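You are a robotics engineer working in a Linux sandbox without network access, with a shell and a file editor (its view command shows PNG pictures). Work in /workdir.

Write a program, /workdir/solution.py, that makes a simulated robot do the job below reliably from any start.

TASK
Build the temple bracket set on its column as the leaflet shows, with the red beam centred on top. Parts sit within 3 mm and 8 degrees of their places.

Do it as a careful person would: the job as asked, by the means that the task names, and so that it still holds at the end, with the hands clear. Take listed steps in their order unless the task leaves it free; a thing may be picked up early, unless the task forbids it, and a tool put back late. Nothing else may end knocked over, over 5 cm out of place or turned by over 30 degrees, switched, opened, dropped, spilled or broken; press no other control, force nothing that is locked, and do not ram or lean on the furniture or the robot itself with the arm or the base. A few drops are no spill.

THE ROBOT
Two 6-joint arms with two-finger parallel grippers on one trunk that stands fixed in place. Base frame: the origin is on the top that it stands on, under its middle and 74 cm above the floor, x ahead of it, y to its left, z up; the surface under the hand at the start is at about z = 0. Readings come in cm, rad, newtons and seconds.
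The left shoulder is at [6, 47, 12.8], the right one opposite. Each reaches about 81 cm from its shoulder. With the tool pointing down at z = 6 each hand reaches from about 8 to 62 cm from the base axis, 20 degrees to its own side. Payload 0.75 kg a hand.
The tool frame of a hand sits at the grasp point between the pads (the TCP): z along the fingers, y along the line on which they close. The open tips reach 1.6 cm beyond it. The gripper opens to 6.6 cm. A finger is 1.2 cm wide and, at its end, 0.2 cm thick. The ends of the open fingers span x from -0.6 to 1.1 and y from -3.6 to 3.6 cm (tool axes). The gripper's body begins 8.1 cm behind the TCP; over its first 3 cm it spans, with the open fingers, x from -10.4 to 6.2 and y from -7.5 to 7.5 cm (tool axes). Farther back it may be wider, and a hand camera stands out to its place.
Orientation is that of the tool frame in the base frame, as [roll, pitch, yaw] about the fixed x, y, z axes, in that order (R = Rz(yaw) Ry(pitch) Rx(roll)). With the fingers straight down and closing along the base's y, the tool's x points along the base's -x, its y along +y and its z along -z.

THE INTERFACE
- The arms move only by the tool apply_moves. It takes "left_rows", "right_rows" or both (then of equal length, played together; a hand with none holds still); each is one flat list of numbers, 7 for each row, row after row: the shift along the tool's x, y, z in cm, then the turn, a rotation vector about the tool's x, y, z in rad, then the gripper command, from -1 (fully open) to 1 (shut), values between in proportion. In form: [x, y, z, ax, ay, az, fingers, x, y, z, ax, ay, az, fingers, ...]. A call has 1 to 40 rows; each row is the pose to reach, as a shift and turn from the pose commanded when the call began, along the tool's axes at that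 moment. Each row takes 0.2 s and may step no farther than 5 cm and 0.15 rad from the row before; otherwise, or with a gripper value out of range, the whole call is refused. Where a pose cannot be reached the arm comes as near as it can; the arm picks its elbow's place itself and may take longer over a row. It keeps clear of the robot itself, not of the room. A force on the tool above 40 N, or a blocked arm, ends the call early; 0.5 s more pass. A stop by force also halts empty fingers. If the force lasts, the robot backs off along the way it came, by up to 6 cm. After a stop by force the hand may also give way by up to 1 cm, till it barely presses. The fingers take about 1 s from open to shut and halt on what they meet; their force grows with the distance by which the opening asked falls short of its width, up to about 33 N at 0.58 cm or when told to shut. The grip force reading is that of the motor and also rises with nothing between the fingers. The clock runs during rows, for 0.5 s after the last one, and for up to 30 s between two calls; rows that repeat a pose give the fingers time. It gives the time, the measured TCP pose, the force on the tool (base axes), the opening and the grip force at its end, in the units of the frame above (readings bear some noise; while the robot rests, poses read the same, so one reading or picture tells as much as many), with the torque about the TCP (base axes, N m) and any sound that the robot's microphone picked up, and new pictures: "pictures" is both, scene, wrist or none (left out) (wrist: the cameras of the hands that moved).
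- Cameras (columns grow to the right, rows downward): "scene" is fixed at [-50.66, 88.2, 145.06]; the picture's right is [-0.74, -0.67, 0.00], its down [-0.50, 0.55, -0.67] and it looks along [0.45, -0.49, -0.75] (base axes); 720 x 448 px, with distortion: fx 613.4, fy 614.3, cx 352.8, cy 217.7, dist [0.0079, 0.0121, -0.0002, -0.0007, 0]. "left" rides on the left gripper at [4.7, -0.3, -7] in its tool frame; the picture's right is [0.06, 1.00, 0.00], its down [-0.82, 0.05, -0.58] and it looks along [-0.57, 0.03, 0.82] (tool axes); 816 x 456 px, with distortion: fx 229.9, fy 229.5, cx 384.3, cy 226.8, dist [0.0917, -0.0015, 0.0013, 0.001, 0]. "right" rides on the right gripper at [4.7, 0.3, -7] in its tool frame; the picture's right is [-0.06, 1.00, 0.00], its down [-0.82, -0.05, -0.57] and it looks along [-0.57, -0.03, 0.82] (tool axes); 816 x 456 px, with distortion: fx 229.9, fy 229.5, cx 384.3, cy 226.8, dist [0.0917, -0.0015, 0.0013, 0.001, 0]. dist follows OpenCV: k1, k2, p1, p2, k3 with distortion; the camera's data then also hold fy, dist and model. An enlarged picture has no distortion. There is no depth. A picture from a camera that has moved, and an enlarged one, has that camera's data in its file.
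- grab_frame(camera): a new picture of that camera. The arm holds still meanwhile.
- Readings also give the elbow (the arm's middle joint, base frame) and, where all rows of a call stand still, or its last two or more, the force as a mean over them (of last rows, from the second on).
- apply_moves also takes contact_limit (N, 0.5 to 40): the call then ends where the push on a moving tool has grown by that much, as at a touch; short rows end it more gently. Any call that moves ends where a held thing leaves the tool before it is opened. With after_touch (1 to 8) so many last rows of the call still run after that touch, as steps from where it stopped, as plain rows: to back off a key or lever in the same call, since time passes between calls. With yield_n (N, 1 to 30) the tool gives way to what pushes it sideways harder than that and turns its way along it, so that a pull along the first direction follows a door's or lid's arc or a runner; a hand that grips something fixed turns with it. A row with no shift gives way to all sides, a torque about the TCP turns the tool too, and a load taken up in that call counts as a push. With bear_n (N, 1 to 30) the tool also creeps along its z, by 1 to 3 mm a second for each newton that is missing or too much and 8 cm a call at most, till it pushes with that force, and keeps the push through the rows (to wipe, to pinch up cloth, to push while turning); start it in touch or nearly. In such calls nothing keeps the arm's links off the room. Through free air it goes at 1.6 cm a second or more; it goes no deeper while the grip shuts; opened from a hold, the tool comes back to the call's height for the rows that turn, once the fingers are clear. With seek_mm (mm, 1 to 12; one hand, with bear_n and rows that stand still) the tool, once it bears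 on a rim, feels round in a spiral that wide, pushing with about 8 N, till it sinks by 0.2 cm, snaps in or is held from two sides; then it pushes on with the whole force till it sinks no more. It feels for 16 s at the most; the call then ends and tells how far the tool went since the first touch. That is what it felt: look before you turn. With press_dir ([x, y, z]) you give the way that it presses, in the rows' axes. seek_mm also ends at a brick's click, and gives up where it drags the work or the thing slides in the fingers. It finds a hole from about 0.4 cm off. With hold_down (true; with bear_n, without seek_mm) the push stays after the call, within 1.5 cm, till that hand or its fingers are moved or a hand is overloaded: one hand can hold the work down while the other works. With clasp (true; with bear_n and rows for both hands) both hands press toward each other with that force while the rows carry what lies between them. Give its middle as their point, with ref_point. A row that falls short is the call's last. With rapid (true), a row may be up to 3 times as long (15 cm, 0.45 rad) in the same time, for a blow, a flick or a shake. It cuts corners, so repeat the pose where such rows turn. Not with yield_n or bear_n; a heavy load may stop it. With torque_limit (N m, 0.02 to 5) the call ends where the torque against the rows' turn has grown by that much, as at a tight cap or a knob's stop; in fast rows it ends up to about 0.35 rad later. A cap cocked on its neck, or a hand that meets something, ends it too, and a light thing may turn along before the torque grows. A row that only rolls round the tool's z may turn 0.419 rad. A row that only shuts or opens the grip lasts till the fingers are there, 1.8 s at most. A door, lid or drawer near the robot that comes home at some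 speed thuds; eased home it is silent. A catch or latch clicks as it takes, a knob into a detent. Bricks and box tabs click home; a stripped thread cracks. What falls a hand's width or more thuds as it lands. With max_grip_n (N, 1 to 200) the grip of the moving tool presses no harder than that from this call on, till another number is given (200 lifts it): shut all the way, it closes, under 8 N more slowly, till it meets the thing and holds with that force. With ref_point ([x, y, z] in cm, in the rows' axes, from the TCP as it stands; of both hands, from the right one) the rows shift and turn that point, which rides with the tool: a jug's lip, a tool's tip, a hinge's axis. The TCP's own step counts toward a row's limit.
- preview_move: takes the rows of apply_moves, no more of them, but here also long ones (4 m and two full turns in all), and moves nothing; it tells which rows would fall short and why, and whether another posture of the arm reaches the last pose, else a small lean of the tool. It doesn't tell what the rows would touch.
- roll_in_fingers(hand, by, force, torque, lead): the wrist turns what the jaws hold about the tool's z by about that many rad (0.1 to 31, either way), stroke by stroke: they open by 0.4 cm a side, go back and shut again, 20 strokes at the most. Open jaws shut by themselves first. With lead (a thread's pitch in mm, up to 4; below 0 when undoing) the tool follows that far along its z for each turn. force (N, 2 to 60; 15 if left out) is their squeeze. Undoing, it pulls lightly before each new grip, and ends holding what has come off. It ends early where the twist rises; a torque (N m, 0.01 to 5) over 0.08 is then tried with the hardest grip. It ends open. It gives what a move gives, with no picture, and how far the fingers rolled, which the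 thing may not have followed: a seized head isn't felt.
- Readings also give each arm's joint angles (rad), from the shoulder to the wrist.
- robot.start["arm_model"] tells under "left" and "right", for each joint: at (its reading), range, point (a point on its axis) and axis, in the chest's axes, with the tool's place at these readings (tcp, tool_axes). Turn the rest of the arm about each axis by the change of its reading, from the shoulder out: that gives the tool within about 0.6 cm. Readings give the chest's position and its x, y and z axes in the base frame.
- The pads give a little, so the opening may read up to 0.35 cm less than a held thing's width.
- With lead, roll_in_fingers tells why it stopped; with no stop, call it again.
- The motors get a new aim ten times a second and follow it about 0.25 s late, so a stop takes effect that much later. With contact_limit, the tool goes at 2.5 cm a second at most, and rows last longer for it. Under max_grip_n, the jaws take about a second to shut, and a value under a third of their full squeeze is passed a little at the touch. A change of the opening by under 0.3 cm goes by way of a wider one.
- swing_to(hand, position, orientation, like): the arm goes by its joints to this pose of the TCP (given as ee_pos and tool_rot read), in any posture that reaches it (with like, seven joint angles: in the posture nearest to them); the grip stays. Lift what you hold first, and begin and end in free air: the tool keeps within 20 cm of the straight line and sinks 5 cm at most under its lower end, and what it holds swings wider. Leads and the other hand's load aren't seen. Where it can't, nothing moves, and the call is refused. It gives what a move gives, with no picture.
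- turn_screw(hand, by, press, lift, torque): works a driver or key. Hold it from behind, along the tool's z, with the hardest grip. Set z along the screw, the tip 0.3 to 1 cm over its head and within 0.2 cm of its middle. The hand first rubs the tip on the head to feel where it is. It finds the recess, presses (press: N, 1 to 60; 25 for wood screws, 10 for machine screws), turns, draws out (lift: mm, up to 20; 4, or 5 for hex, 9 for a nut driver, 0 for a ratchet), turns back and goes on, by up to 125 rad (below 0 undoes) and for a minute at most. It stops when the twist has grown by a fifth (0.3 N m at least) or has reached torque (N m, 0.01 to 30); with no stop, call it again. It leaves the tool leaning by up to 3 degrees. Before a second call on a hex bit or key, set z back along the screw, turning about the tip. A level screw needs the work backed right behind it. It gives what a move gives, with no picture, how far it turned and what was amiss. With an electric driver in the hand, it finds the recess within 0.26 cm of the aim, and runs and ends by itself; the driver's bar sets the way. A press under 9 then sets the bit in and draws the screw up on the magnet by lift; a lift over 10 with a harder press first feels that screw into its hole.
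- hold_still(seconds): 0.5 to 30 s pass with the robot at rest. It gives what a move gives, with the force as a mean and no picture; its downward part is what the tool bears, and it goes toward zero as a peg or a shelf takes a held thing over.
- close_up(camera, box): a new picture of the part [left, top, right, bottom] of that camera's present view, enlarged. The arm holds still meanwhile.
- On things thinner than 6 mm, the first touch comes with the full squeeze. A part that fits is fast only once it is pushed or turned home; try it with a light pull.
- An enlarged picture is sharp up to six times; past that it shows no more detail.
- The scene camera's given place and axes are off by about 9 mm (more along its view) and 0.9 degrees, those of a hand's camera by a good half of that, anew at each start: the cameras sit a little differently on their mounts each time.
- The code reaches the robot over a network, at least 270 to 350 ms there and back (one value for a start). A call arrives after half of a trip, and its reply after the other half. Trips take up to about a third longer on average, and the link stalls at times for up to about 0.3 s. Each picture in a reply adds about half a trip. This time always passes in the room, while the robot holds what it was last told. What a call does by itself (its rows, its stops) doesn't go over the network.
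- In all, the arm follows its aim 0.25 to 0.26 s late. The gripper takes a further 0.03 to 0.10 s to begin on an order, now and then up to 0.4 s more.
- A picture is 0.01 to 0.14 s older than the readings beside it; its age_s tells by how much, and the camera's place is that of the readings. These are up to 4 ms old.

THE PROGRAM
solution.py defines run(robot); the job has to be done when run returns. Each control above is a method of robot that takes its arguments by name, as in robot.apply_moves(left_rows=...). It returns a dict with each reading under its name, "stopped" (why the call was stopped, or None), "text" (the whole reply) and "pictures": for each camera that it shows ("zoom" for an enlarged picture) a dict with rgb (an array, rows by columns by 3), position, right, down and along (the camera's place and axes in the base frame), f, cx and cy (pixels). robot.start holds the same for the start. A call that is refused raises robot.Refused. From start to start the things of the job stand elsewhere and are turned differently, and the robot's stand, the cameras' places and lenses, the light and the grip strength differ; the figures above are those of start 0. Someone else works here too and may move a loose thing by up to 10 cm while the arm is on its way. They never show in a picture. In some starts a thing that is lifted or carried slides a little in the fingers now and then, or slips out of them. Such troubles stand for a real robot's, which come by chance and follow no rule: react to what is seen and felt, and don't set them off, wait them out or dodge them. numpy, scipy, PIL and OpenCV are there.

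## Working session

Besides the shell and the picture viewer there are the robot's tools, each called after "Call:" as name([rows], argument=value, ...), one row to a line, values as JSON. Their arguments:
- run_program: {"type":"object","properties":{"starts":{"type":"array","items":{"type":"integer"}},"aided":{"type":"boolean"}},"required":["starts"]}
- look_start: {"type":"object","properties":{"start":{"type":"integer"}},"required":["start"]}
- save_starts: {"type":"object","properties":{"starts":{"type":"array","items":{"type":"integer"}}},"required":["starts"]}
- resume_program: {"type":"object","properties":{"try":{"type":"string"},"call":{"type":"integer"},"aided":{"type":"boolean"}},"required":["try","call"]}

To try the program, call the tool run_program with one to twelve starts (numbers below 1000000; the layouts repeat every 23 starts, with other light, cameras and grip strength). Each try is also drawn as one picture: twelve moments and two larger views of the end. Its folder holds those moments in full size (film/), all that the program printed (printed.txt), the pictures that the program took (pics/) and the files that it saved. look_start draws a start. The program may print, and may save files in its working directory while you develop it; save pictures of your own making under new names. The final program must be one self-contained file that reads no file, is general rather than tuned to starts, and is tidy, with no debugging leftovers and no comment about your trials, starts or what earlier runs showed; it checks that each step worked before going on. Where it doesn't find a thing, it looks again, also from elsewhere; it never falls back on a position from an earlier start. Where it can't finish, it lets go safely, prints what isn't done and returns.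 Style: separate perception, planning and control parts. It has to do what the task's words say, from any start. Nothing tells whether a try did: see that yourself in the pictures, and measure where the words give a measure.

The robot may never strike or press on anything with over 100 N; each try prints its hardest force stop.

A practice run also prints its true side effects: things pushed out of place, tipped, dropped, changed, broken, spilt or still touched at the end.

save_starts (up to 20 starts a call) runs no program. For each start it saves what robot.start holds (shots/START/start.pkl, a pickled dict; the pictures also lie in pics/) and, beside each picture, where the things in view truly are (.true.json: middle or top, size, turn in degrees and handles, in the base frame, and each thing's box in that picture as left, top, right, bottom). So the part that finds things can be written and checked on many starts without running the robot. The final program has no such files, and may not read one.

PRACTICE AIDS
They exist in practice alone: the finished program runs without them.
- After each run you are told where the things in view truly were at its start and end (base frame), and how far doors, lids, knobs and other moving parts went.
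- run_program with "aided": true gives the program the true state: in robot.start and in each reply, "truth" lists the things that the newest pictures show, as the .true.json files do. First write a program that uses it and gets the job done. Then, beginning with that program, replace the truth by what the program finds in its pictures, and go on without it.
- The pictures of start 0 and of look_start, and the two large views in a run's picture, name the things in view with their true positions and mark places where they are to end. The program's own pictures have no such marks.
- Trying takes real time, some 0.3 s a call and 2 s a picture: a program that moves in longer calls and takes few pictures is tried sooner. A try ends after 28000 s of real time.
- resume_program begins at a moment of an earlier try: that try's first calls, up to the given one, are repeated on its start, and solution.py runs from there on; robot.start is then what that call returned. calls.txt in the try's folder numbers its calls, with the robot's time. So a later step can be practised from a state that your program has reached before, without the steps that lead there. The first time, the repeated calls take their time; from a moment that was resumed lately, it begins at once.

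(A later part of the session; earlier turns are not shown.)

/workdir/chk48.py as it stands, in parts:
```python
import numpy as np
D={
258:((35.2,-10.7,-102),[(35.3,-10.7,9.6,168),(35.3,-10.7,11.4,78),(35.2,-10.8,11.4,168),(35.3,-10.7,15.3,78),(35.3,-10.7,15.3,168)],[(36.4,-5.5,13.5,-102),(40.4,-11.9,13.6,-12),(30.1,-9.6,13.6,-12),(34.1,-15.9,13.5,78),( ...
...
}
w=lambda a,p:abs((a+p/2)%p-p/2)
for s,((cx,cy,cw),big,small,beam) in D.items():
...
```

Call:
run_program(starts=[271,272,273,274,275,276,277,278,279,280,283,293])

```text
start 271: the program ran to its end; ended at 913 s after 745 calls; force stops 0; side effects: none; picture: runs/050_start271/film.png
truly, at the start (base frame, cm): stone-footed column middle [41.4, -18.5, 4.5], turned -93.0 degrees; large bearing block middle [32.2, -2.1, 1.8], turned 174.0 degrees; short reddish arm middle [12.2, 7.4, 1.6], turned -173.0 degrees; short black arm middle [30.8, 16.2, 1.6], turned 90.0 degrees; long reddish arm middle [41.8, 21.5, 1.6], turned 90.0 degrees; long black arm middle [49.3, 13.0, 1.6], turned -93.0 degrees; small bearing block middle [17.1, -13.5, 1.2], turned -173.0 degrees; small bearing block middle [31.2, -29.0, 1.2], turned 56.0 degrees; small bearing block middle [22.0, 1.5, 1.2], turned -3.0 degrees; small bearing block middle [21.4, -29.5, 1.2], turned 126.0 degrees; small bearing block middle [45.2, -1.0, 1.2], turned -38.0 degrees; small bearing block middle [22.3, -42.3, 1.2], turned 54.0 degrees; small bearing block middle [38.0, -37.0, 1.2], turned 60.0 degrees; eave beam middle [46.8, -43.9, 1.2], turned -80.0 degrees; lattice panel middle [39.8, 49.2, 6.5], turned 0.0 degrees; arch panel middle [39.8, 53.6, 6.5], turned 0.0 degrees
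truly, at the end (base frame, cm): stone-footed column middle [41.4, -18.5, 4.5], turned -93.0 degrees; large bearing block middle [41.4, -18.6, 9.6], turned 87.0 degrees; short reddish arm middle [41.4, -18.7, 11.4], turned -93.0 degrees; short black arm middle [41.5, -18.6, 11.4], turned -3.0 degrees; long reddish arm middle [41.4, -18.6, 15.3], turned 87.0 degrees; long black arm middle [41.4, -18.6, 15.3], turned -3.0 degrees; small bearing block middle [41.7, -13.4, 13.5], turned 88.0 degrees; small bearing block middle [36.2, -18.4, 13.6], turned 177.0 degrees; small bearing block middle [41.2, -24.0, 13.5], turned 87.0 degrees; small bearing block middle [41.4, -18.6, 17.4], turned 87.0 degrees; small bearing block middle [41.0, -27.7, 17.4], turned 87.0 degrees; small bearing block middle [41.8, -9.7, 17.4], turned -93.0 degrees; small bearing block middle [46.8, -18.9, 13.6], turned 177.0 degrees; eave beam middle [41.4, -18.6, 18.8], turned 87.0 degrees; plain panel middle [39.8, 44.8, 6.5], turned 0.0 degrees; lattice panel middle [39.8, 49.2, 6.5], turned 0.0 degrees
Setback: the left arm was stopped: stopped in row 1 (left hand): the held thing left the tool; the commanded pose is now the measured one
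Setback: the fingers did not close squarely on the long black arm

start 272: the program ran to its end; ended at 922 s after 764 calls; force stops 0; side effects: none; picture: runs/050_start272/film.png
truly, at the start (base frame, cm): stone-footed column middle [37.7, -17.2, 4.5], turned 81.0 degrees; large bearing block middle [21.4, 30.7, 1.8], turned -2.0 degrees; short reddish arm middle [28.5, 0.1, 1.6], turned -94.0 degrees; short black arm middle [15.6, 6.0, 1.6], turned -110.0 degrees; long reddish arm middle [42.4, 24.1, 1.6], turned -81.0 degrees; long black arm middle [49.5, 11.2, 1.6], turned 83.0 degrees; small bearing block middle [29.6, -34.0, 1.2], turned -70.0 degrees; small bearing block middle [43.9, -3.4, 1.2], turned -177.0 degrees; small bearing block middle [18.2, -15.0, 1.2], turned -102.0 degrees; small bearing block middle [21.1, -53.4, 1.2], turned 132.0 degrees; small bearing block middle [24.3, -11.1, 1.2], turned 13.0 degrees; small bearing block middle [26.7, -18.4, 1.2], turned 42.0 degrees; small bearing block middle [43.4, -30.3, 1.2], turned -72.0 degrees; eave beam middle [49.2, -27.0, 1.2], turned 83.0 degrees; lattice panel middle [39.8, 49.2, 6.5], turned 0.0 degrees; plain panel middle [39.8, 44.8, 6.5], turned 0.0 degrees
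truly, at the end (base frame, cm): stone-footed column middle [37.7, -17.2, 4.5], turned 81.0 degrees; large bearing block middle [37.8, -17.2, 9.6], turned 82.0 degrees; short reddish arm middle [37.8, -17.2, 11.4], turned -99.0 degrees; short black arm middle [37.8, -17.2, 11.4], turned -9.0 degrees; long reddish arm middle [37.8, -17.3, 15.3], turned -99.0 degrees; long black arm middle [37.9, -17.2, 15.3], turned 171.0 degrees; small bearing block middle [37.0, -22.5, 13.5], turned -99.0 degrees; small bearing block middle [39.2, -8.4, 17.4], turned -99.0 degrees; small bearing block middle [37.8, -17.3, 17.4], turned -99.0 degrees; small bearing block middle [36.4, -26.2, 17.4], turned 81.0 degrees; small bearing block middle [38.6, -12.0, 13.5], turned 81.0 degrees; small bearing block middle [32.5, -16.4, 13.6], turned 171.0 degrees; small bearing block middle [43.0, -18.1, 13.6], turned -9.0 degrees; eave beam middle [37.8, -17.3, 18.8], turned 81.0 degrees; plain panel middle [39.8, 44.8, 6.5], turned 0.0 degrees; lattice panel middle [39.8, 49.2, 6.5], turned 0.0 degrees

start 273: the program ran to its end; ended at 924 s after 762 calls; force stops 0; side effects: none; picture: runs/050_start273/film.png
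truly, at the start (base frame, cm): stone-footed column middle [31.7, -11.8, 4.5], turned -20.0 degrees; large bearing block middle [33.0, 5.4, 1.8], turned 55.0 degrees; short reddish arm middle [21.2, 19.0, 1.6], turned -117.0 degrees; short black arm middle [44.6, 2.0, 1.6], turned -93.0 degrees; long reddish arm middle [51.4, -5.7, 1.6], turned 92.0 degrees; long black arm middle [44.8, 28.3, 1.6], turned 170.0 degrees; small bearing block middle [27.0, -37.5, 1.2], turned -85.0 degrees; small bearing block middle [48.6, -23.3, 1.2], turned -38.0 degrees; small bearing block middle [46.2, -13.7, 1.2], turned 38.0 degrees; small bearing block middle [18.1, -18.3, 1.2], turned 53.0 degrees; small bearing block middle [24.4, -50.9, 1.2], turned -159.0 degrees; small bearing block middle [33.3, -35.6, 1.2], turned 17.0 degrees; small bearing block middle [39.3, -30.9, 1.2], turned -98.0 degrees; eave beam middle [49.1, -41.4, 1.2], turned 97.0 degrees; lattice panel middle [39.8, 49.2, 6.5], turned 0.0 degrees; plain panel middle [39.8, 44.7, 6.5], turned 0.0 degrees
truly, at the end (base frame, cm): stone-footed column middle [31.7, -11.8, 4.5], turned -20.0 degrees; large bearing block middle [31.6, -11.7, 9.6], turned 160.0 degrees; short reddish arm middle [31.6, -11.7, 11.4], turned 161.0 degrees; short black arm middle [31.7, -11.7, 11.4], turned -109.0 degrees; long reddish arm middle [31.6, -11.6, 15.3], turned 160.0 degrees; long black arm middle [31.6, -11.6, 15.3], turned 70.0 degrees; small bearing block middle [23.1, -8.6, 17.4], turned -20.0 degrees; small bearing block middle [36.6, -13.4, 13.5], turned -20.0 degrees; small bearing block middle [29.9, -16.7, 13.6], turned 70.0 degrees; small bearing block middle [33.4, -6.6, 13.6], turned -110.0 degrees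; small bearing block middle [40.0, -14.6, 17.4], turned -20.0 degrees; small bearing block middle [31.6, -11.6, 17.4], turned -20.0 degrees; small bearing block middle [26.7, -9.9, 13.5], turned -19.0 degrees; eave beam middle [31.6, -11.6, 18.8], turned -20.0 degrees; plain panel middle [39.8, 44.7, 6.5], turned 0.0 degrees; lattice panel middle [39.8, 49.2, 6.5], turned 0.0 degrees

start 274: the program ran to its end; ended at 928 s after 734 calls; force stops 0; side effects: none; picture: runs/050_start274/film.png
truly, at the start (base frame, cm): stone-footed column middle [40.9, -9.6, 4.5], turned 79.0 degrees; large bearing block middle [15.9, -11.4, 1.8], turned -100.0 degrees; short reddish arm middle [12.1, 22.9, 1.6], turned 12.0 degrees; short black arm middle [33.2, 13.1, 1.6], turned 83.0 degrees; long reddish arm middle [39.5, 18.8, 1.6], turned -88.0 degrees; long black arm middle [56.0, 24.3, 1.6], turned 52.0 degrees; small bearing block middle [36.0, -40.1, 1.2], turned 29.0 degrees; small bearing block middle [51.1, -21.5, 1.2], turned 121.0 degrees; small bearing block middle [28.1, -6.9, 1.2], turned -125.0 degrees; small bearing block middle [34.1, -24.6, 1.2], turned -47.0 degrees; small bearing block middle [50.8, -43.4, 1.2], turned -58.0 degrees; small bearing block middle [51.1, -33.2, 1.2], turned -94.0 degrees; small bearing block middle [20.5, -32.7, 1.2], turned 70.0 degrees; eave beam middle [30.8, -51.5, 1.2], turned 18.0 degrees; leaflet middle [64.2, -10.0, 13.3], turned -90.0 degrees; censer lid middle [28.3, 39.0, 1.5], turned -90.0 degrees
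truly, at the end (base frame, cm): stone-footed column middle [40.9, -9.6, 4.5], turned 79.0 degrees; large bearing block middle [41.0, -9.7, 9.6], turned 79.0 degrees; short reddish arm middle [41.0, -9.7, 11.4], turned -100.0 degrees; short black arm middle [41.0, -9.7, 11.4], turned -10.0 degrees; long reddish arm middle [41.0, -9.7, 15.3], turned -101.0 degrees; long black arm middle [41.0, -9.7, 15.3], turned 169.0 degrees; small bearing block middle [40.0, -15.0, 13.5], turned 79.0 degrees; small bearing block middle [46.3, -10.6, 13.6], turned 169.0 degrees; small bearing block middle [35.8, -8.7, 13.6], turned 170.0 degrees; small bearing block middle [42.0, -4.6, 13.5], turned -101.0 degrees; small bearing block middle [41.0, -9.6, 17.4], turned 79.0 degrees; small bearing block middle [39.3, -18.6, 17.4], turned -101.0 degrees; small bearing block middle [42.7, -0.8, 17.4], turned -101.0 degrees; eave beam middle [41.0, -9.6, 18.8], turned -101.0 degrees; plain panel middle [39.8, 44.7, 6.5], turned 0.0 degrees; lattice panel middle [39.8, 49.2, 6.5], turned 0.0 degrees

start 275: the program ran to its end; ended at 907 s after 773 calls; force stops 0; side effects: none; picture: runs/050_start275/film.png
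truly, at the start (base frame, cm): stone-footed column middle [44.8, -10.2, 4.5], turned -82.0 degrees; large bearing block middle [30.3, -7.2, 1.8], turned 84.0 degrees; short reddish arm middle [11.4, 2.0, 1.6], turned -49.0 degrees; short black arm middle [14.2, 21.4, 1.6], turned 31.0 degrees; long reddish arm middle [36.1, 12.2, 1.6], turned -64.0 degrees; long black arm middle [61.6, 15.1, 1.6], turned 20.0 degrees; small bearing block middle [29.9, -35.1, 1.2], turned -61.0 degrees; small bearing block middle [22.5, -42.9, 1.2], turned 6.0 degrees; small bearing block middle [32.3, -15.2, 1.2], turned -102.0 degrees; small bearing block middle [21.2, -14.6, 1.2], turned 118.0 degrees; small bearing block middle [39.3, -58.1, 1.2], turned -65.0 degrees; small bearing block middle [37.8, -51.3, 1.2], turned -174.0 degrees; small bearing block middle [52.4, -37.6, 1.2], turned -131.0 degrees; eave beam middle [43.7, -34.5, 1.2], turned -79.0 degrees; leaflet middle [63.4, -12.4, 13.3], turned -91.0 degrees; censer lid middle [28.3, 34.0, 1.5], turned -90.0 degrees
truly, at the end (base frame, cm): stone-footed column middle [44.8, -10.2, 4.5], turned -82.0 degrees; large bearing block middle [44.8, -10.2, 9.6], turned -172.0 degrees; short reddish arm middle [44.8, -10.2, 11.4], turned -82.0 degrees; short black arm middle [44.8, -10.2, 11.4], turned 8.0 degrees; long reddish arm middle [44.9, -10.1, 15.3], turned 98.0 degrees; long black arm middle [44.9, -10.1, 15.3], turned 8.0 degrees; small bearing block middle [50.1, -9.4, 13.6], turned -172.0 degrees; small bearing block middle [44.9, -10.2, 17.4], turned -82.0 degrees; small bearing block middle [39.5, -10.9, 13.6], turned -172.0 degrees; small bearing block middle [45.6, -15.5, 13.5], turned 98.0 degrees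; small bearing block middle [46.1, -19.0, 17.4], turned 98.0 degrees; small bearing block middle [43.5, -1.3, 17.4], turned 98.0 degrees; small bearing block middle [44.1, -5.0, 13.5], turned -82.0 degrees; eave beam middle [44.8, -10.3, 18.8], turned -82.0 degrees; arch panel middle [39.8, 48.6, 6.5], turned 0.0 degrees; lattice panel middle [39.8, 44.2, 6.5], turned 0.0 degrees
Setback: the long reddish arm does not show under the hand
Setback: the long reddish arm is not where it was

start 276: the program ran to its end; ended at 891 s after 708 calls; force stops 0; side effects: none; picture: runs/050_start276/film.png
truly, at the start (base frame, cm): stone-footed column middle [30.9, -8.9, 4.5], turned -11.0 degrees; large bearing block middle [41.6, 7.3, 1.8], turned -155.0 degrees; short reddish arm middle [41.6, 19.6, 1.6], turned -95.0 degrees; short black arm middle [16.7, 24.0, 1.6], turned 62.0 degrees; long reddish arm middle [47.0, 24.4, 1.6], turned 96.0 degrees; long black arm middle [33.5, 23.7, 1.6], turned -102.0 degrees; small bearing block middle [49.1, -2.0, 1.2], turned -76.0 degrees; small bearing block middle [44.3, -40.7, 1.2], turned -117.0 degrees; small bearing block middle [23.5, -40.2, 1.2], turned 33.0 degrees; small bearing block middle [37.0, -31.5, 1.2], turned -53.0 degrees; small bearing block middle [13.6, -21.9, 1.2], turned -175.0 degrees; small bearing block middle [15.2, -16.3, 1.2], turned -87.0 degrees; small bearing block middle [42.9, -25.4, 1.2], turned -112.0 degrees; eave beam middle [49.8, -46.2, 1.2], turned 2.0 degrees; leaflet middle [63.7, -13.5, 13.3], turned -89.0 degrees; leaf halo middle [39.8, 40.2, 6.6], turned 0.0 degrees
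truly, at the end (base frame, cm): stone-footed column middle [30.9, -8.9, 4.5], turned -11.0 degrees; large bearing block middle [30.9, -9.0, 9.6], turned 169.0 degrees; short reddish arm middle [30.8, -9.0, 11.4], turned 169.0 degrees; short black arm middle [30.9, -9.0, 11.4], turned -101.0 degrees; long reddish arm middle [30.9, -9.0, 15.3], turned -11.0 degrees; long black arm middle [30.9, -9.0, 15.3], turned 79.0 degrees; small bearing block middle [22.1, -7.3, 17.4], turned -11.0 degrees; small bearing block middle [30.9, -9.0, 17.4], turned -11.0 degrees; small bearing block middle [39.8, -10.7, 17.4], turned 169.0 degrees; small bearing block middle [36.0, -10.0, 13.5], turned -11.0 degrees; small bearing block middle [25.6, -8.0, 13.5], turned -11.0 degrees; small bearing block middle [29.9, -14.2, 13.6], turned 79.0 degrees; small bearing block middle [31.9, -3.8, 13.6], turned -100.0 degrees; eave beam middle [30.7, -8.9, 18.8], turned 169.0 degrees; plain panel middle [39.8, 44.7, 6.5], turned 0.0 degrees; leaf halo middle [39.8, 40.2, 6.6], turned 0.0 degrees

start 277: the program ran to its end; ended at 1099 s after 930 calls; force stops 0; side effects: none; picture: runs/050_start277/film.png
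truly, at the start (base frame, cm): stone-footed column middle [34.7, -11.5, 4.5], turned -91.0 degrees; large bearing block middle [22.4, 10.1, 1.8], turned -72.0 degrees; short reddish arm middle [16.1, -11.3, 1.6], turned 65.0 degrees; short black arm middle [30.3, 16.8, 1.6], turned 0.0 degrees; long reddish arm middle [41.5, 10.9, 1.6], turned -89.0 degrees; long black arm middle [46.2, 9.3, 1.6], turned -90.0 degrees; small bearing block middle [47.1, -17.0, 1.2], turned -89.0 degrees; small bearing block middle [52.1, -40.0, 1.2], turned -17.0 degrees; small bearing block middle [37.1, -23.1, 1.2], turned 145.0 degrees; small bearing block middle [22.0, -32.5, 1.2], turned 146.0 degrees; small bearing block middle [20.9, -40.4, 1.2], turned 111.0 degrees; small bearing block middle [28.0, -41.6, 1.2], turned -53.0 degrees; small bearing block middle [26.2, -55.2, 1.2], turned 118.0 degrees; eave beam middle [41.5, -43.4, 1.2], turned 105.0 degrees; arch panel middle [39.8, 48.6, 6.5], turned 0.0 degrees; lattice panel middle [39.8, 44.2, 6.5], turned 0.0 degrees
truly, at the end (base frame, cm): stone-footed column middle [34.7, -11.5, 4.5], turned -91.0 degrees; large bearing block middle [34.7, -11.5, 9.6], turned -1.0 degrees; short reddish arm middle [34.8, -11.5, 11.4], turned -91.0 degrees; short black arm middle [34.8, -11.5, 11.4], turned -1.0 degrees; long reddish arm middle [34.8, -11.5, 15.3], turned 89.0 degrees; long black arm middle [34.8, -11.5, 15.3], turned -1.0 degrees; small bearing block middle [40.1, -11.6, 13.6], turned 179.0 degrees; small bearing block middle [34.7, -16.8, 13.5], turned -91.0 degrees; small bearing block middle [29.5, -11.4, 13.6], turned 179.0 degrees; small bearing block middle [34.9, -6.3, 13.5], turned 89.0 degrees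; small bearing block middle [34.6, -20.4, 17.4], turned -91.0 degrees; small bearing block middle [34.8, -11.5, 17.4], turned -91.0 degrees; small bearing block middle [34.9, -2.5, 17.4], turned -91.0 degrees; eave beam middle [34.8, -11.6, 18.8], turned 89.0 degrees; arch panel middle [39.8, 48.6, 6.5], turned 0.0 degrees; lattice panel middle [39.8, 44.2, 6.5], turned 0.0 degrees
Setback: the left arm was stopped: stopped in row 1 (left hand): the held thing left the tool; the commanded pose is now the measured one
Setback: the right arm was stopped: stopped in row 9 (right hand): the held thing left the tool; the commanded pose is now the measured one
Setback: the right arm was stopped: stopped in row 2 (right hand): the held thing left the tool; the commanded pose is now the measured one
Setback: the right arm was stopped: stopped in row 10 (right hand): the held thing left the tool; the commanded pose is now the measured one

start 278: the program ran to its end; ended at 826 s after 723 calls; force stops 0; side effects: none; picture: runs/050_start278/film.png
truly, at the start (base frame, cm): stone-footed column middle [38.2, -31.9, 4.5], turned 92.0 degrees; large bearing block middle [25.0, -21.3, 1.8], turned -164.0 degrees; short reddish arm middle [14.0, -10.3, 1.6], turned -110.0 degrees; short black arm middle [31.1, 7.8, 1.6], turned -139.0 degrees; long reddish arm middle [51.1, 6.3, 1.6], turned 67.0 degrees; long black arm middle [49.0, -26.9, 1.6], turned 75.0 degrees; small bearing block middle [38.1, -20.0, 1.2], turned 24.0 degrees; small bearing block middle [46.2, -49.6, 1.2], turned -174.0 degrees; small bearing block middle [44.5, -61.0, 1.2], turned -113.0 degrees; small bearing block middle [16.6, -33.1, 1.2], turned 168.0 degrees; small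 bearing block middle [40.1, -50.9, 1.2], turned 154.0 degrees; small bearing block middle [30.9, -73.1, 1.2], turned 83.0 degrees; small bearing block middle [25.6, -34.4, 1.2], turned 160.0 degrees; eave beam middle [27.1, -59.6, 1.2], turned 18.0 degrees; lattice panel middle [39.8, 38.0, 6.5], turned 0.0 degrees; arch panel middle [39.8, 33.6, 6.5], turned 0.0 degrees
truly, at the end (base frame, cm): stone-footed column middle [38.2, -31.9, 4.5], turned 92.0 degrees; large bearing block middle [38.3, -31.9, 9.6], turned -88.0 degrees; short reddish arm middle [38.3, -31.9, 11.4], turned -88.0 degrees; short black arm middle [38.3, -31.9, 11.4], turned -178.0 degrees; long reddish arm middle [38.3, -31.9, 15.3], turned 92.0 degrees; long black arm middle [38.3, -31.8, 15.3], turned -178.0 degrees; small bearing block middle [43.6, -31.7, 13.6], turned -178.0 degrees; small bearing block middle [38.1, -26.6, 13.5], turned -88.0 degrees; small bearing block middle [38.3, -31.9, 17.4], turned -88.0 degrees; small bearing block middle [38.6, -40.9, 17.4], turned 92.0 degrees; small bearing block middle [38.5, -37.2, 13.5], turned 92.0 degrees; small bearing block middle [38.0, -22.9, 17.4], turned -88.0 degrees; small bearing block middle [33.0, -32.0, 13.6], turned -178.0 degrees; eave beam middle [38.3, -31.8, 18.8], turned -88.0 degrees; lattice panel middle [39.8, 38.0, 6.5], turned 0.0 degrees; arch panel middle [39.8, 33.6, 6.5], turned 0.0 degrees

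start 279: the program ran to its end; ended at 869 s after 670 calls; force stops 0; side effects: none; picture: runs/050_start279/film.png
truly, at the start (base frame, cm): stone-footed column middle [37.1, -4.9, 4.5], turned -86.0 degrees; large bearing block middle [23.6, -7.8, 1.8], turned -108.0 degrees; short reddish arm middle [15.9, 20.3, 1.6], turned -40.0 degrees; short black arm middle [17.0, 0.7, 1.6], turned -164.0 degrees; long reddish arm middle [37.0, 24.1, 1.6], turned 103.0 degrees; long black arm middle [48.1, -2.1, 1.6], turned -99.0 degrees; small bearing block middle [34.1, -29.3, 1.2], turned -25.0 degrees; small bearing block middle [41.6, -15.9, 1.2], turned -8.0 degrees; small bearing block middle [34.2, -23.6, 1.2], turned 174.0 degrees; small bearing block middle [21.3, -45.5, 1.2], turned -70.0 degrees; small bearing block middle [21.5, -20.4, 1.2], turned 118.0 degrees; small bearing block middle [31.3, -15.9, 1.2], turned -93.0 degrees; small bearing block middle [42.4, -47.9, 1.2], turned -99.0 degrees; eave beam middle [48.5, -32.7, 1.2], turned -92.0 degrees; lattice panel middle [39.8, 49.2, 6.5], turned 0.0 degrees; plain panel middle [39.8, 44.8, 6.5], turned 0.0 degrees
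truly, at the end (base frame, cm): stone-footed column middle [37.1, -4.9, 4.5], turned -86.0 degrees; large bearing block middle [37.1, -4.8, 9.6], turned 94.0 degrees; short reddish arm middle [37.1, -4.8, 11.4], turned -86.0 degrees; short black arm middle [37.1, -4.8, 11.4], turned 4.0 degrees; long reddish arm middle [37.1, -4.9, 15.3], turned -86.0 degrees; long black arm middle [37.2, -4.9, 15.3], turned -176.0 degrees; small bearing block middle [36.5, 4.1, 17.4], turned -86.0 degrees; small bearing block middle [31.8, -5.2, 13.6], turned -176.0 degrees; small bearing block middle [36.7, 0.5, 13.5], turned 94.0 degrees; small bearing block middle [37.8, -13.9, 17.4], turned -86.0 degrees; small bearing block middle [37.5, -10.1, 13.5], turned 94.0 degrees; small bearing block middle [42.4, -4.4, 13.6], turned -176.0 degrees; small bearing block middle [37.2, -4.9, 17.4], turned 94.0 degrees; eave beam middle [37.1, -4.9, 18.8], turned 94.0 degrees; plain panel middle [39.8, 44.8, 6.5], turned 0.0 degrees; lattice panel middle [39.8, 49.2, 6.5], turned 0.0 degrees

start 280: the program ran to its end; ended at 1040 s after 943 calls; force stops 0; side effects: none; picture: runs/050_start280/film.png
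truly, at the start (base frame, cm): stone-footed column middle [40.2, -15.6, 4.5], turned -106.0 degrees; large bearing block middle [32.4, 2.8, 1.8], turned -106.0 degrees; short reddish arm middle [62.5, 9.9, 1.6], turned -48.0 degrees; short black arm middle [27.6, 20.9, 1.6], turned 146.0 degrees; long reddish arm middle [47.2, 5.1, 1.6], turned -83.0 degrees; long black arm middle [25.4, -6.7, 1.6], turned -94.0 degrees; small bearing block middle [46.0, -27.4, 1.2], turned 173.0 degrees; small bearing block middle [40.3, -34.4, 1.2], turned -36.0 degrees; small bearing block middle [27.8, -35.9, 1.2], turned 139.0 degrees; small bearing block middle [26.5, -44.3, 1.2], turned 146.0 degrees; small bearing block middle [38.5, -27.8, 1.2], turned -33.0 degrees; small bearing block middle [19.9, -38.3, 1.2], turned 140.0 degrees; small bearing block middle [14.3, -59.5, 1.2], turned 55.0 degrees; eave beam middle [39.9, -51.5, 1.2], turned -76.0 degrees; censer lid middle [28.3, 29.0, 1.5], turned -90.0 degrees; leaf halo middle [39.8, 30.2, 6.6], turned 0.0 degrees
truly, at the end (base frame, cm): stone-footed column middle [40.2, -15.6, 4.5], turned -106.0 degrees; large bearing block middle [40.2, -15.6, 9.6], turned -106.0 degrees; short reddish arm middle [40.2, -15.6, 11.4], turned -106.0 degrees; short black arm middle [40.2, -15.6, 11.4], turned 164.0 degrees; long reddish arm middle [40.2, -15.6, 15.3], turned -106.0 degrees; long black arm middle [40.2, -15.6, 15.3], turned -16.0 degrees; small bearing block middle [45.3, -17.1, 13.6], turned -16.0 degrees; small bearing block middle [41.7, -10.5, 13.5], turned -106.0 degrees; small bearing block middle [38.7, -20.8, 13.5], turned 74.0 degrees; small bearing block middle [40.2, -15.6, 17.4], turned 74.0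 degrees; small bearing block middle [35.2, -14.1, 13.6], turned -16.0 degrees; small bearing block middle [42.6, -7.0, 17.4], turned 74.0 degrees; small bearing block middle [37.7, -24.3, 17.4], turned 74.0 degrees; eave beam middle [40.2, -15.6, 18.8], turned 74.0 degrees; arch panel middle [39.8, 43.6, 6.5], turned 0.0 degrees; lattice panel middle [39.8, 48.0, 6.5], turned 0.0 degrees
Setback: the small block cannot be taken

start 283: the program ran to its end; ended at 819 s after 698 calls; force stops 0; side effects: none; picture: runs/050_start283/film.png
truly, at the start (base frame, cm): stone-footed column middle [42.7, -20.9, 4.5], turned -177.0 degrees; large bearing block middle [40.7, 7.0, 1.8], turned 117.0 degrees; short reddish arm middle [20.9, 4.7, 1.6], turned 100.0 degrees; short black arm middle [44.9, 24.1, 1.6], turned -63.0 degrees; long reddish arm middle [30.2, -2.7, 1.6], turned 76.0 degrees; long black arm middle [12.9, 6.2, 1.6], turned 75.0 degrees; small bearing block middle [37.8, -1.7, 1.2], turned 134.0 degrees; small bearing block middle [20.3, -30.0, 1.2], turned -10.0 degrees; small bearing block middle [31.2, -50.6, 1.2], turned -5.0 degrees; small bearing block middle [38.0, -48.9, 1.2], turned 132.0 degrees; small bearing block middle [41.5, -35.3, 1.2], turned 65.0 degrees; small bearing block middle [21.7, -24.0, 1.2], turned -50.0 degrees; small bearing block middle [22.0, -41.1, 1.2], turned -11.0 degrees; eave beam middle [48.7, -47.2, 1.2], turned 93.0 degrees; arch panel middle [39.8, 48.6, 6.5], turned 0.0 degrees; lattice panel middle [39.8, 44.2, 6.5], turned 0.0 degrees
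truly, at the end (base frame, cm): stone-footed column middle [42.7, -20.9, 4.5], turned -177.0 degrees; large bearing block middle [42.7, -20.9, 9.6], turned 93.0 degrees; short reddish arm middle [42.6, -21.0, 11.4], turned 3.0 degrees; short black arm middle [42.7, -21.0, 11.4], turned -87.0 degrees; long reddish arm middle [42.8, -21.0, 15.3], turned 3.0 degrees; long black arm middle [42.7, -21.0, 15.3], turned 93.0 degrees; small bearing block middle [43.0, -26.3, 13.6], turned 93.0 degrees; small bearing block middle [42.7, -20.9, 17.4], turned -177.0 degrees; small bearing block middle [51.7, -20.5, 17.4], turned 3.0 degrees; small bearing block middle [37.3, -21.3, 13.5], turned 3.0 degrees; small bearing block middle [42.4, -15.7, 13.6], turned 93.0 degrees; small bearing block middle [47.9, -20.7, 13.5], turned -177.0 degrees; small bearing block middle [33.8, -21.4, 17.4], turned -177.0 degrees; eave beam middle [42.7, -20.9, 18.8], turned -177.0 degrees; arch panel middle [39.8, 48.6, 6.5], turned 0.0 degrees; lattice panel middle [39.8, 44.2, 6.5], turned 0.0 degrees
Setback: the large block does not show under the hand
Setback: the large block is not where it was

start 293: the program ran to its end; ended at 1143 s after 855 calls; force stops 0; side effects: none; picture: runs/050_start293/film.png
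truly, at the start (base frame, cm): stone-footed column middle [31.9, -6.3, 4.5], turned -33.0 degrees; large bearing block middle [54.4, 19.2, 1.8], turned 65.0 degrees; short reddish arm middle [19.6, 17.0, 1.6], turned -125.0 degrees; short black arm middle [27.4, 19.2, 1.6], turned -86.0 degrees; long reddish arm middle [20.1, -5.9, 1.6], turned 90.0 degrees; long black arm middle [37.7, 16.1, 1.6], turned 81.0 degrees; small bearing block middle [9.2, 2.7, 1.2], turned -46.0 degrees; small bearing block middle [17.1, -20.7, 1.2], turned -127.0 degrees; small bearing block middle [24.2, -20.0, 1.2], turned -111.0 degrees; small bearing block middle [11.5, -32.8, 1.2], turned -8.0 degrees; small bearing block middle [12.1, -7.6, 1.2], turned 23.0 degrees; small bearing block middle [23.0, -35.0, 1.2], turned -73.0 degrees; small bearing block middle [48.8, -42.0, 1.2], turned -75.0 degrees; eave beam middle [41.3, -32.9, 1.2], turned 84.0 degrees; leaflet middle [56.7, -12.6, 13.3], turned -89.0 degrees; leaf halo middle [34.8, 40.2, 6.6], turned 0.0 degrees
truly, at the end (base frame, cm): stone-footed column middle [31.9, -6.3, 4.5], turned -33.0 degrees; large bearing block middle [31.9, -6.3, 9.6], turned 147.0 degrees; short reddish arm middle [31.9, -6.3, 11.4], turned 147.0 degrees; short black arm middle [31.9, -6.3, 11.4], turned -122.0 degrees; long reddish arm middle [31.9, -6.3, 15.3], turned 147.0 degrees; long black arm middle [31.9, -6.3, 15.3], turned 58.0 degrees; small bearing block middle [24.3, -1.4, 17.4], turned 147.0 degrees; small bearing block middle [31.9, -6.4, 17.4], turned 147.0 degrees; small bearing block middle [29.1, -10.8, 13.6], turned -122.0 degrees; small bearing block middle [39.4, -11.2, 17.4], turned 147.0 degrees; small bearing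 block middle [34.8, -1.8, 13.6], turned -122.0 degrees; small bearing block middle [36.4, -9.2, 13.5], turned -33.0 degrees; small bearing block middle [27.4, -3.5, 13.5], turned -33.0 degrees; eave beam middle [31.9, -6.3, 18.8], turned 147.0 degrees; plain panel middle [34.8, 44.8, 6.5], turned 0.0 degrees; leaf halo middle [34.8, 40.2, 6.6], turned 0.0 degrees
Setback: the short black arm is not where it was
```

```bash
cd /workdir && python3 - <<'EOF'
src=open('chk48.py').read()
D='''D={
271:((41.4,-18.5,-93),[(41.4,-18.6,9.6,87),(41.4,-18.7,11.4,-93),(41.5,-18.6,11.4,-3),(41.4,-18.6,15.3,87),(41.4,-18.6,15.3,-3)],[(41.7,-13.4,13.5,88),(36.2,-18.4,13.6,177),(41.2,-24.0,13.5,87),(41.4,-18.6,17.4,87),(41.0,-27.7,17.4,87),(41.8,-9.7,17.4,-93),(46.8,-18.9,13.6,177)],(41.4,-18.6,18.8,87)),
272:((37.7,-17.2,81),[(37.8,-17.2,9.6,82),(37.8,-17.2,11.4,-99),(37.8,-17.2,11.4,-9),(37.8,-17.3,15.3,-99),(37.9,-17.2,15.3,171)],[(37.0,-22.5,13.5,-99),(39.2,-8.4,17.4,-99),(37.8,-17.3,17.4,-99),(36.4,-26.2,17.4,81),(38.6,-12.0,13.5,81),(32.5,-16.4,13.6,171),(43.0,-18.1,13.6,-9)],(37.8,-17.3,18.8,81)),
273:((31.7,-11.8,-20),[(31.6,-11.7,9.6,160),(31.6,-11.7,11.4,161),(31.7,-11.7,11.4,-109),(31.6,-11.6,15.3,160),(31.6,-11.6,15.3,70)],[(23.1,-8.6,17.4,-20),(36.6,-13.4,13.5,-20),(29.9,-16.7,13.6,70),(33.4,-6.6,13.6,-110),(40.0,-14.6,17.4,-20),(31.6,-11.6,17.4,-20),(26.7,-9.9,13.5,-19)],(31.6,-11.6,18.8,-20)),
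274:((40.9,-9.6,79),[(41.0,-9.7,9.6,79),(41.0,-9.7,11.4,-100),(41.0,-9.7,11.4,-10),(41.0,-9.7,15.3,-101),(41.0,-9.7,15.3,169)],[(40.0,-15.0,13.5,79),(46.3,-10.6,13.6,169),(35.8,-8.7,13.6,170),(42.0,-4.6,13.5,-101),(41.0,-9.6,17.4,79),(39.3,-18.6,17.4,-101),(42.7,-0.8,17.4,-101)],(41.0,-9.6,18.8,-101)),
275:((44.8,-10.2,-82),[(44.8,-10.2,9.6,-172),(44.8,-10.2,11.4,-82),(44.8,-10.2,11.4,8),(44.9,-10.1,15.3,98),(44.9,-10.1,15.3,8)],[(50.1,-9.4,13.6,-172),(44.9,-10.2,17.4,-82),(39.5,-10.9,13.6,-172),(45.6,-15.5,13.5,98),(46.1,-19.0,17.4,98),(43.5,-1.3,17.4,98),(44.1,-5.0,13.5,-82)],(44.8,-10.3,18.8,-82)),
276:((30.9,-8.9,-11),[(30.9,-9.0,9.6,169),(30.8,-9.0,11.4,169),(30.9,-9.0,11.4,-101),(30.9,-9.0,15.3,-11),(30.9,-9.0,15.3,79)],[(22.1,-7.3,17.4,-11),(30.9,-9.0,17.4,-11),(39.8,-10.7,17.4,169),(36.0,-10.0,13.5,-11),(25.6,-8.0,13.5,-11),(29.9,-14.2,13.6,79),(31.9,-3.8,13.6,-100)],(30.7,-8.9,18.8,169)),
277:((34.7,-11.5,-91),[(34.7,-11.5,9.6,-1),(34.8,-11.5,11.4,-91),(34.8,-11.5,11.4,-1),(34.8,-11.5,15.3,89),(34.8,-11.5,15.3,-1)],[(40.1,-11.6,13.6,179),(34.7,-16.8,13.5,-91),(29.5,-11.4,13.6,179),(34.9,-6.3,13.5,89),(34.6,-20.4,17.4,-91),(34.8,-11.5,17.4,-91),(34.9,-2.5,17.4,-91)],(34.8,-11.6,18.8,89)),
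278:((38.2,-31.9,92),[(38.3,-31.9,9.6,-88),(38.3,-31.9,11.4,-88),(38.3,-31.9,11.4,-178),(38.3,-31.9,15.3,92),(38.3,-31.8,15.3,-178)],[(43.6,-31.7,13.6,-178),(38.1,-26.6,13.5,-88),(38.3,-31.9,17.4,-88),(38.6,-40.9,17.4,92),(38.5,-37.2,13.5,92),(38.0,-22.9,17.4,-88),(33.0,-32.0,13.6,-178)],(38.3,-31.8,18.8,-88)),
279:((37.1,-4.9,-86),[(37.1,-4.8,9.6,94),(37.1,-4.8,11.4,-86),(37.1,-4.8,11.4,4),(37.1,-4.9,15.3,-86),(37.2,-4.9,15.3,-176)],[(36.5,4.1,17.4,-86),(31.8,-5.2,13.6,-176),(36.7,0.5,13.5,94),(37.8,-13.9,17.4,-86),(37.5,-10.1,13.5,94),(42.4,-4.4,13.6,-176),(37.2,-4.9,17.4,94)],(37.1,-4.9,18.8,94)),
280:((40.2,-15.6,-106),[(40.2,-15.6,9.6,-106),(40.2,-15.6,11.4,-106),(40.2,-15.6,11.4,164),(40.2,-15.6,15.3,-106),(40.2,-15.6,15.3,-16)],[(45.3,-17.1,13.6,-16),(41.7,-10.5,13.5,-106),(38.7,-20.8,13.5,74),(40.2,-15.6,17.4,74),(35.2,-14.1,13.6,-16),(42.6,-7.0,17.4,74),(37.7,-24.3,17.4,74)],(40.2,-15.6,18.8,74)),
283:((42.7,-20.9,-177),[(42.7,-20.9,9.6,93),(42.6,-21.0,11.4,3),(42.7,-21.0,11.4,-87),(42.8,-21.0,15.3,3),(42.7,-21.0,15.3,93)],[(43.0,-26.3,13.6,93),(42.7,-20.9,17.4,-177),(51.7,-20.5,17.4,3),(37.3,-21.3,13.5,3),(42.4,-15.7,13.6,93),(47.9,-20.7,13.5,-177),(33.8,-21.4,17.4,-177)],(42.7,-20.9,18.8,-177)),
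293:((31.9,-6.3,-33),[(31.9,-6.3,9.6,147),(31.9,-6.3,11.4,147),(31.9,-6.3,11.4,-122),(31.9,-6.3,15.3,147),(31.9,-6.3,15.3,58)],[(24.3,-1.4,17.4,147),(31.9,-6.4,17.4,147),(29.1,-10.8,13.6,-122),(39.4,-11.2,17.4,147),(34.8,-1.8,13.6,-122),(36.4,-9.2,13.5,-33),(27.4,-3.5,13.5,-33)],(31.9,-6.3,18.8,147)),
}
'''
exec('import numpy as np\n'+D+src[src.index('w=lambda'):])
EOF
cmp solution.py runs/050_start280/solution.py && echo same; cp solution.py bak/final_050.py; cp -r src bak/17; grep -c -E "pickle|open\(|truth" solution.py
```

```text
271 pegs filled 7 worst 2.4 mm 1 deg, beam 1.0 mm
272 pegs filled 7 worst 2.0 mm 1 deg, beam 1.4 mm
273 pegs filled 7 worst 3.5 mm 1 deg, beam 2.2 mm
274 pegs filled 7 worst 2.6 mm 1 deg, beam 1.0 mm
275 pegs filled 7 worst 1.6 mm 0 deg, beam 1.0 mm
276 pegs filled 7 worst 2.0 mm 1 deg, beam 2.0 mm
277 pegs filled 7 worst 1.8 mm 0 deg, beam 1.4 mm
278 pegs filled 7 worst 1.7 mm 0 deg, beam 1.4 mm
279 pegs filled 7 worst 1.4 mm 0 deg, beam 0.0 mm
280 pegs filled 7 worst 1.4 mm 0 deg, beam 0.0 mm
283 pegs filled 7 worst 1.6 mm 0 deg, beam 0.0 mm
293 pegs filled 7 worst 1.2 mm 1 deg, beam 0.0 mm
same
0
```

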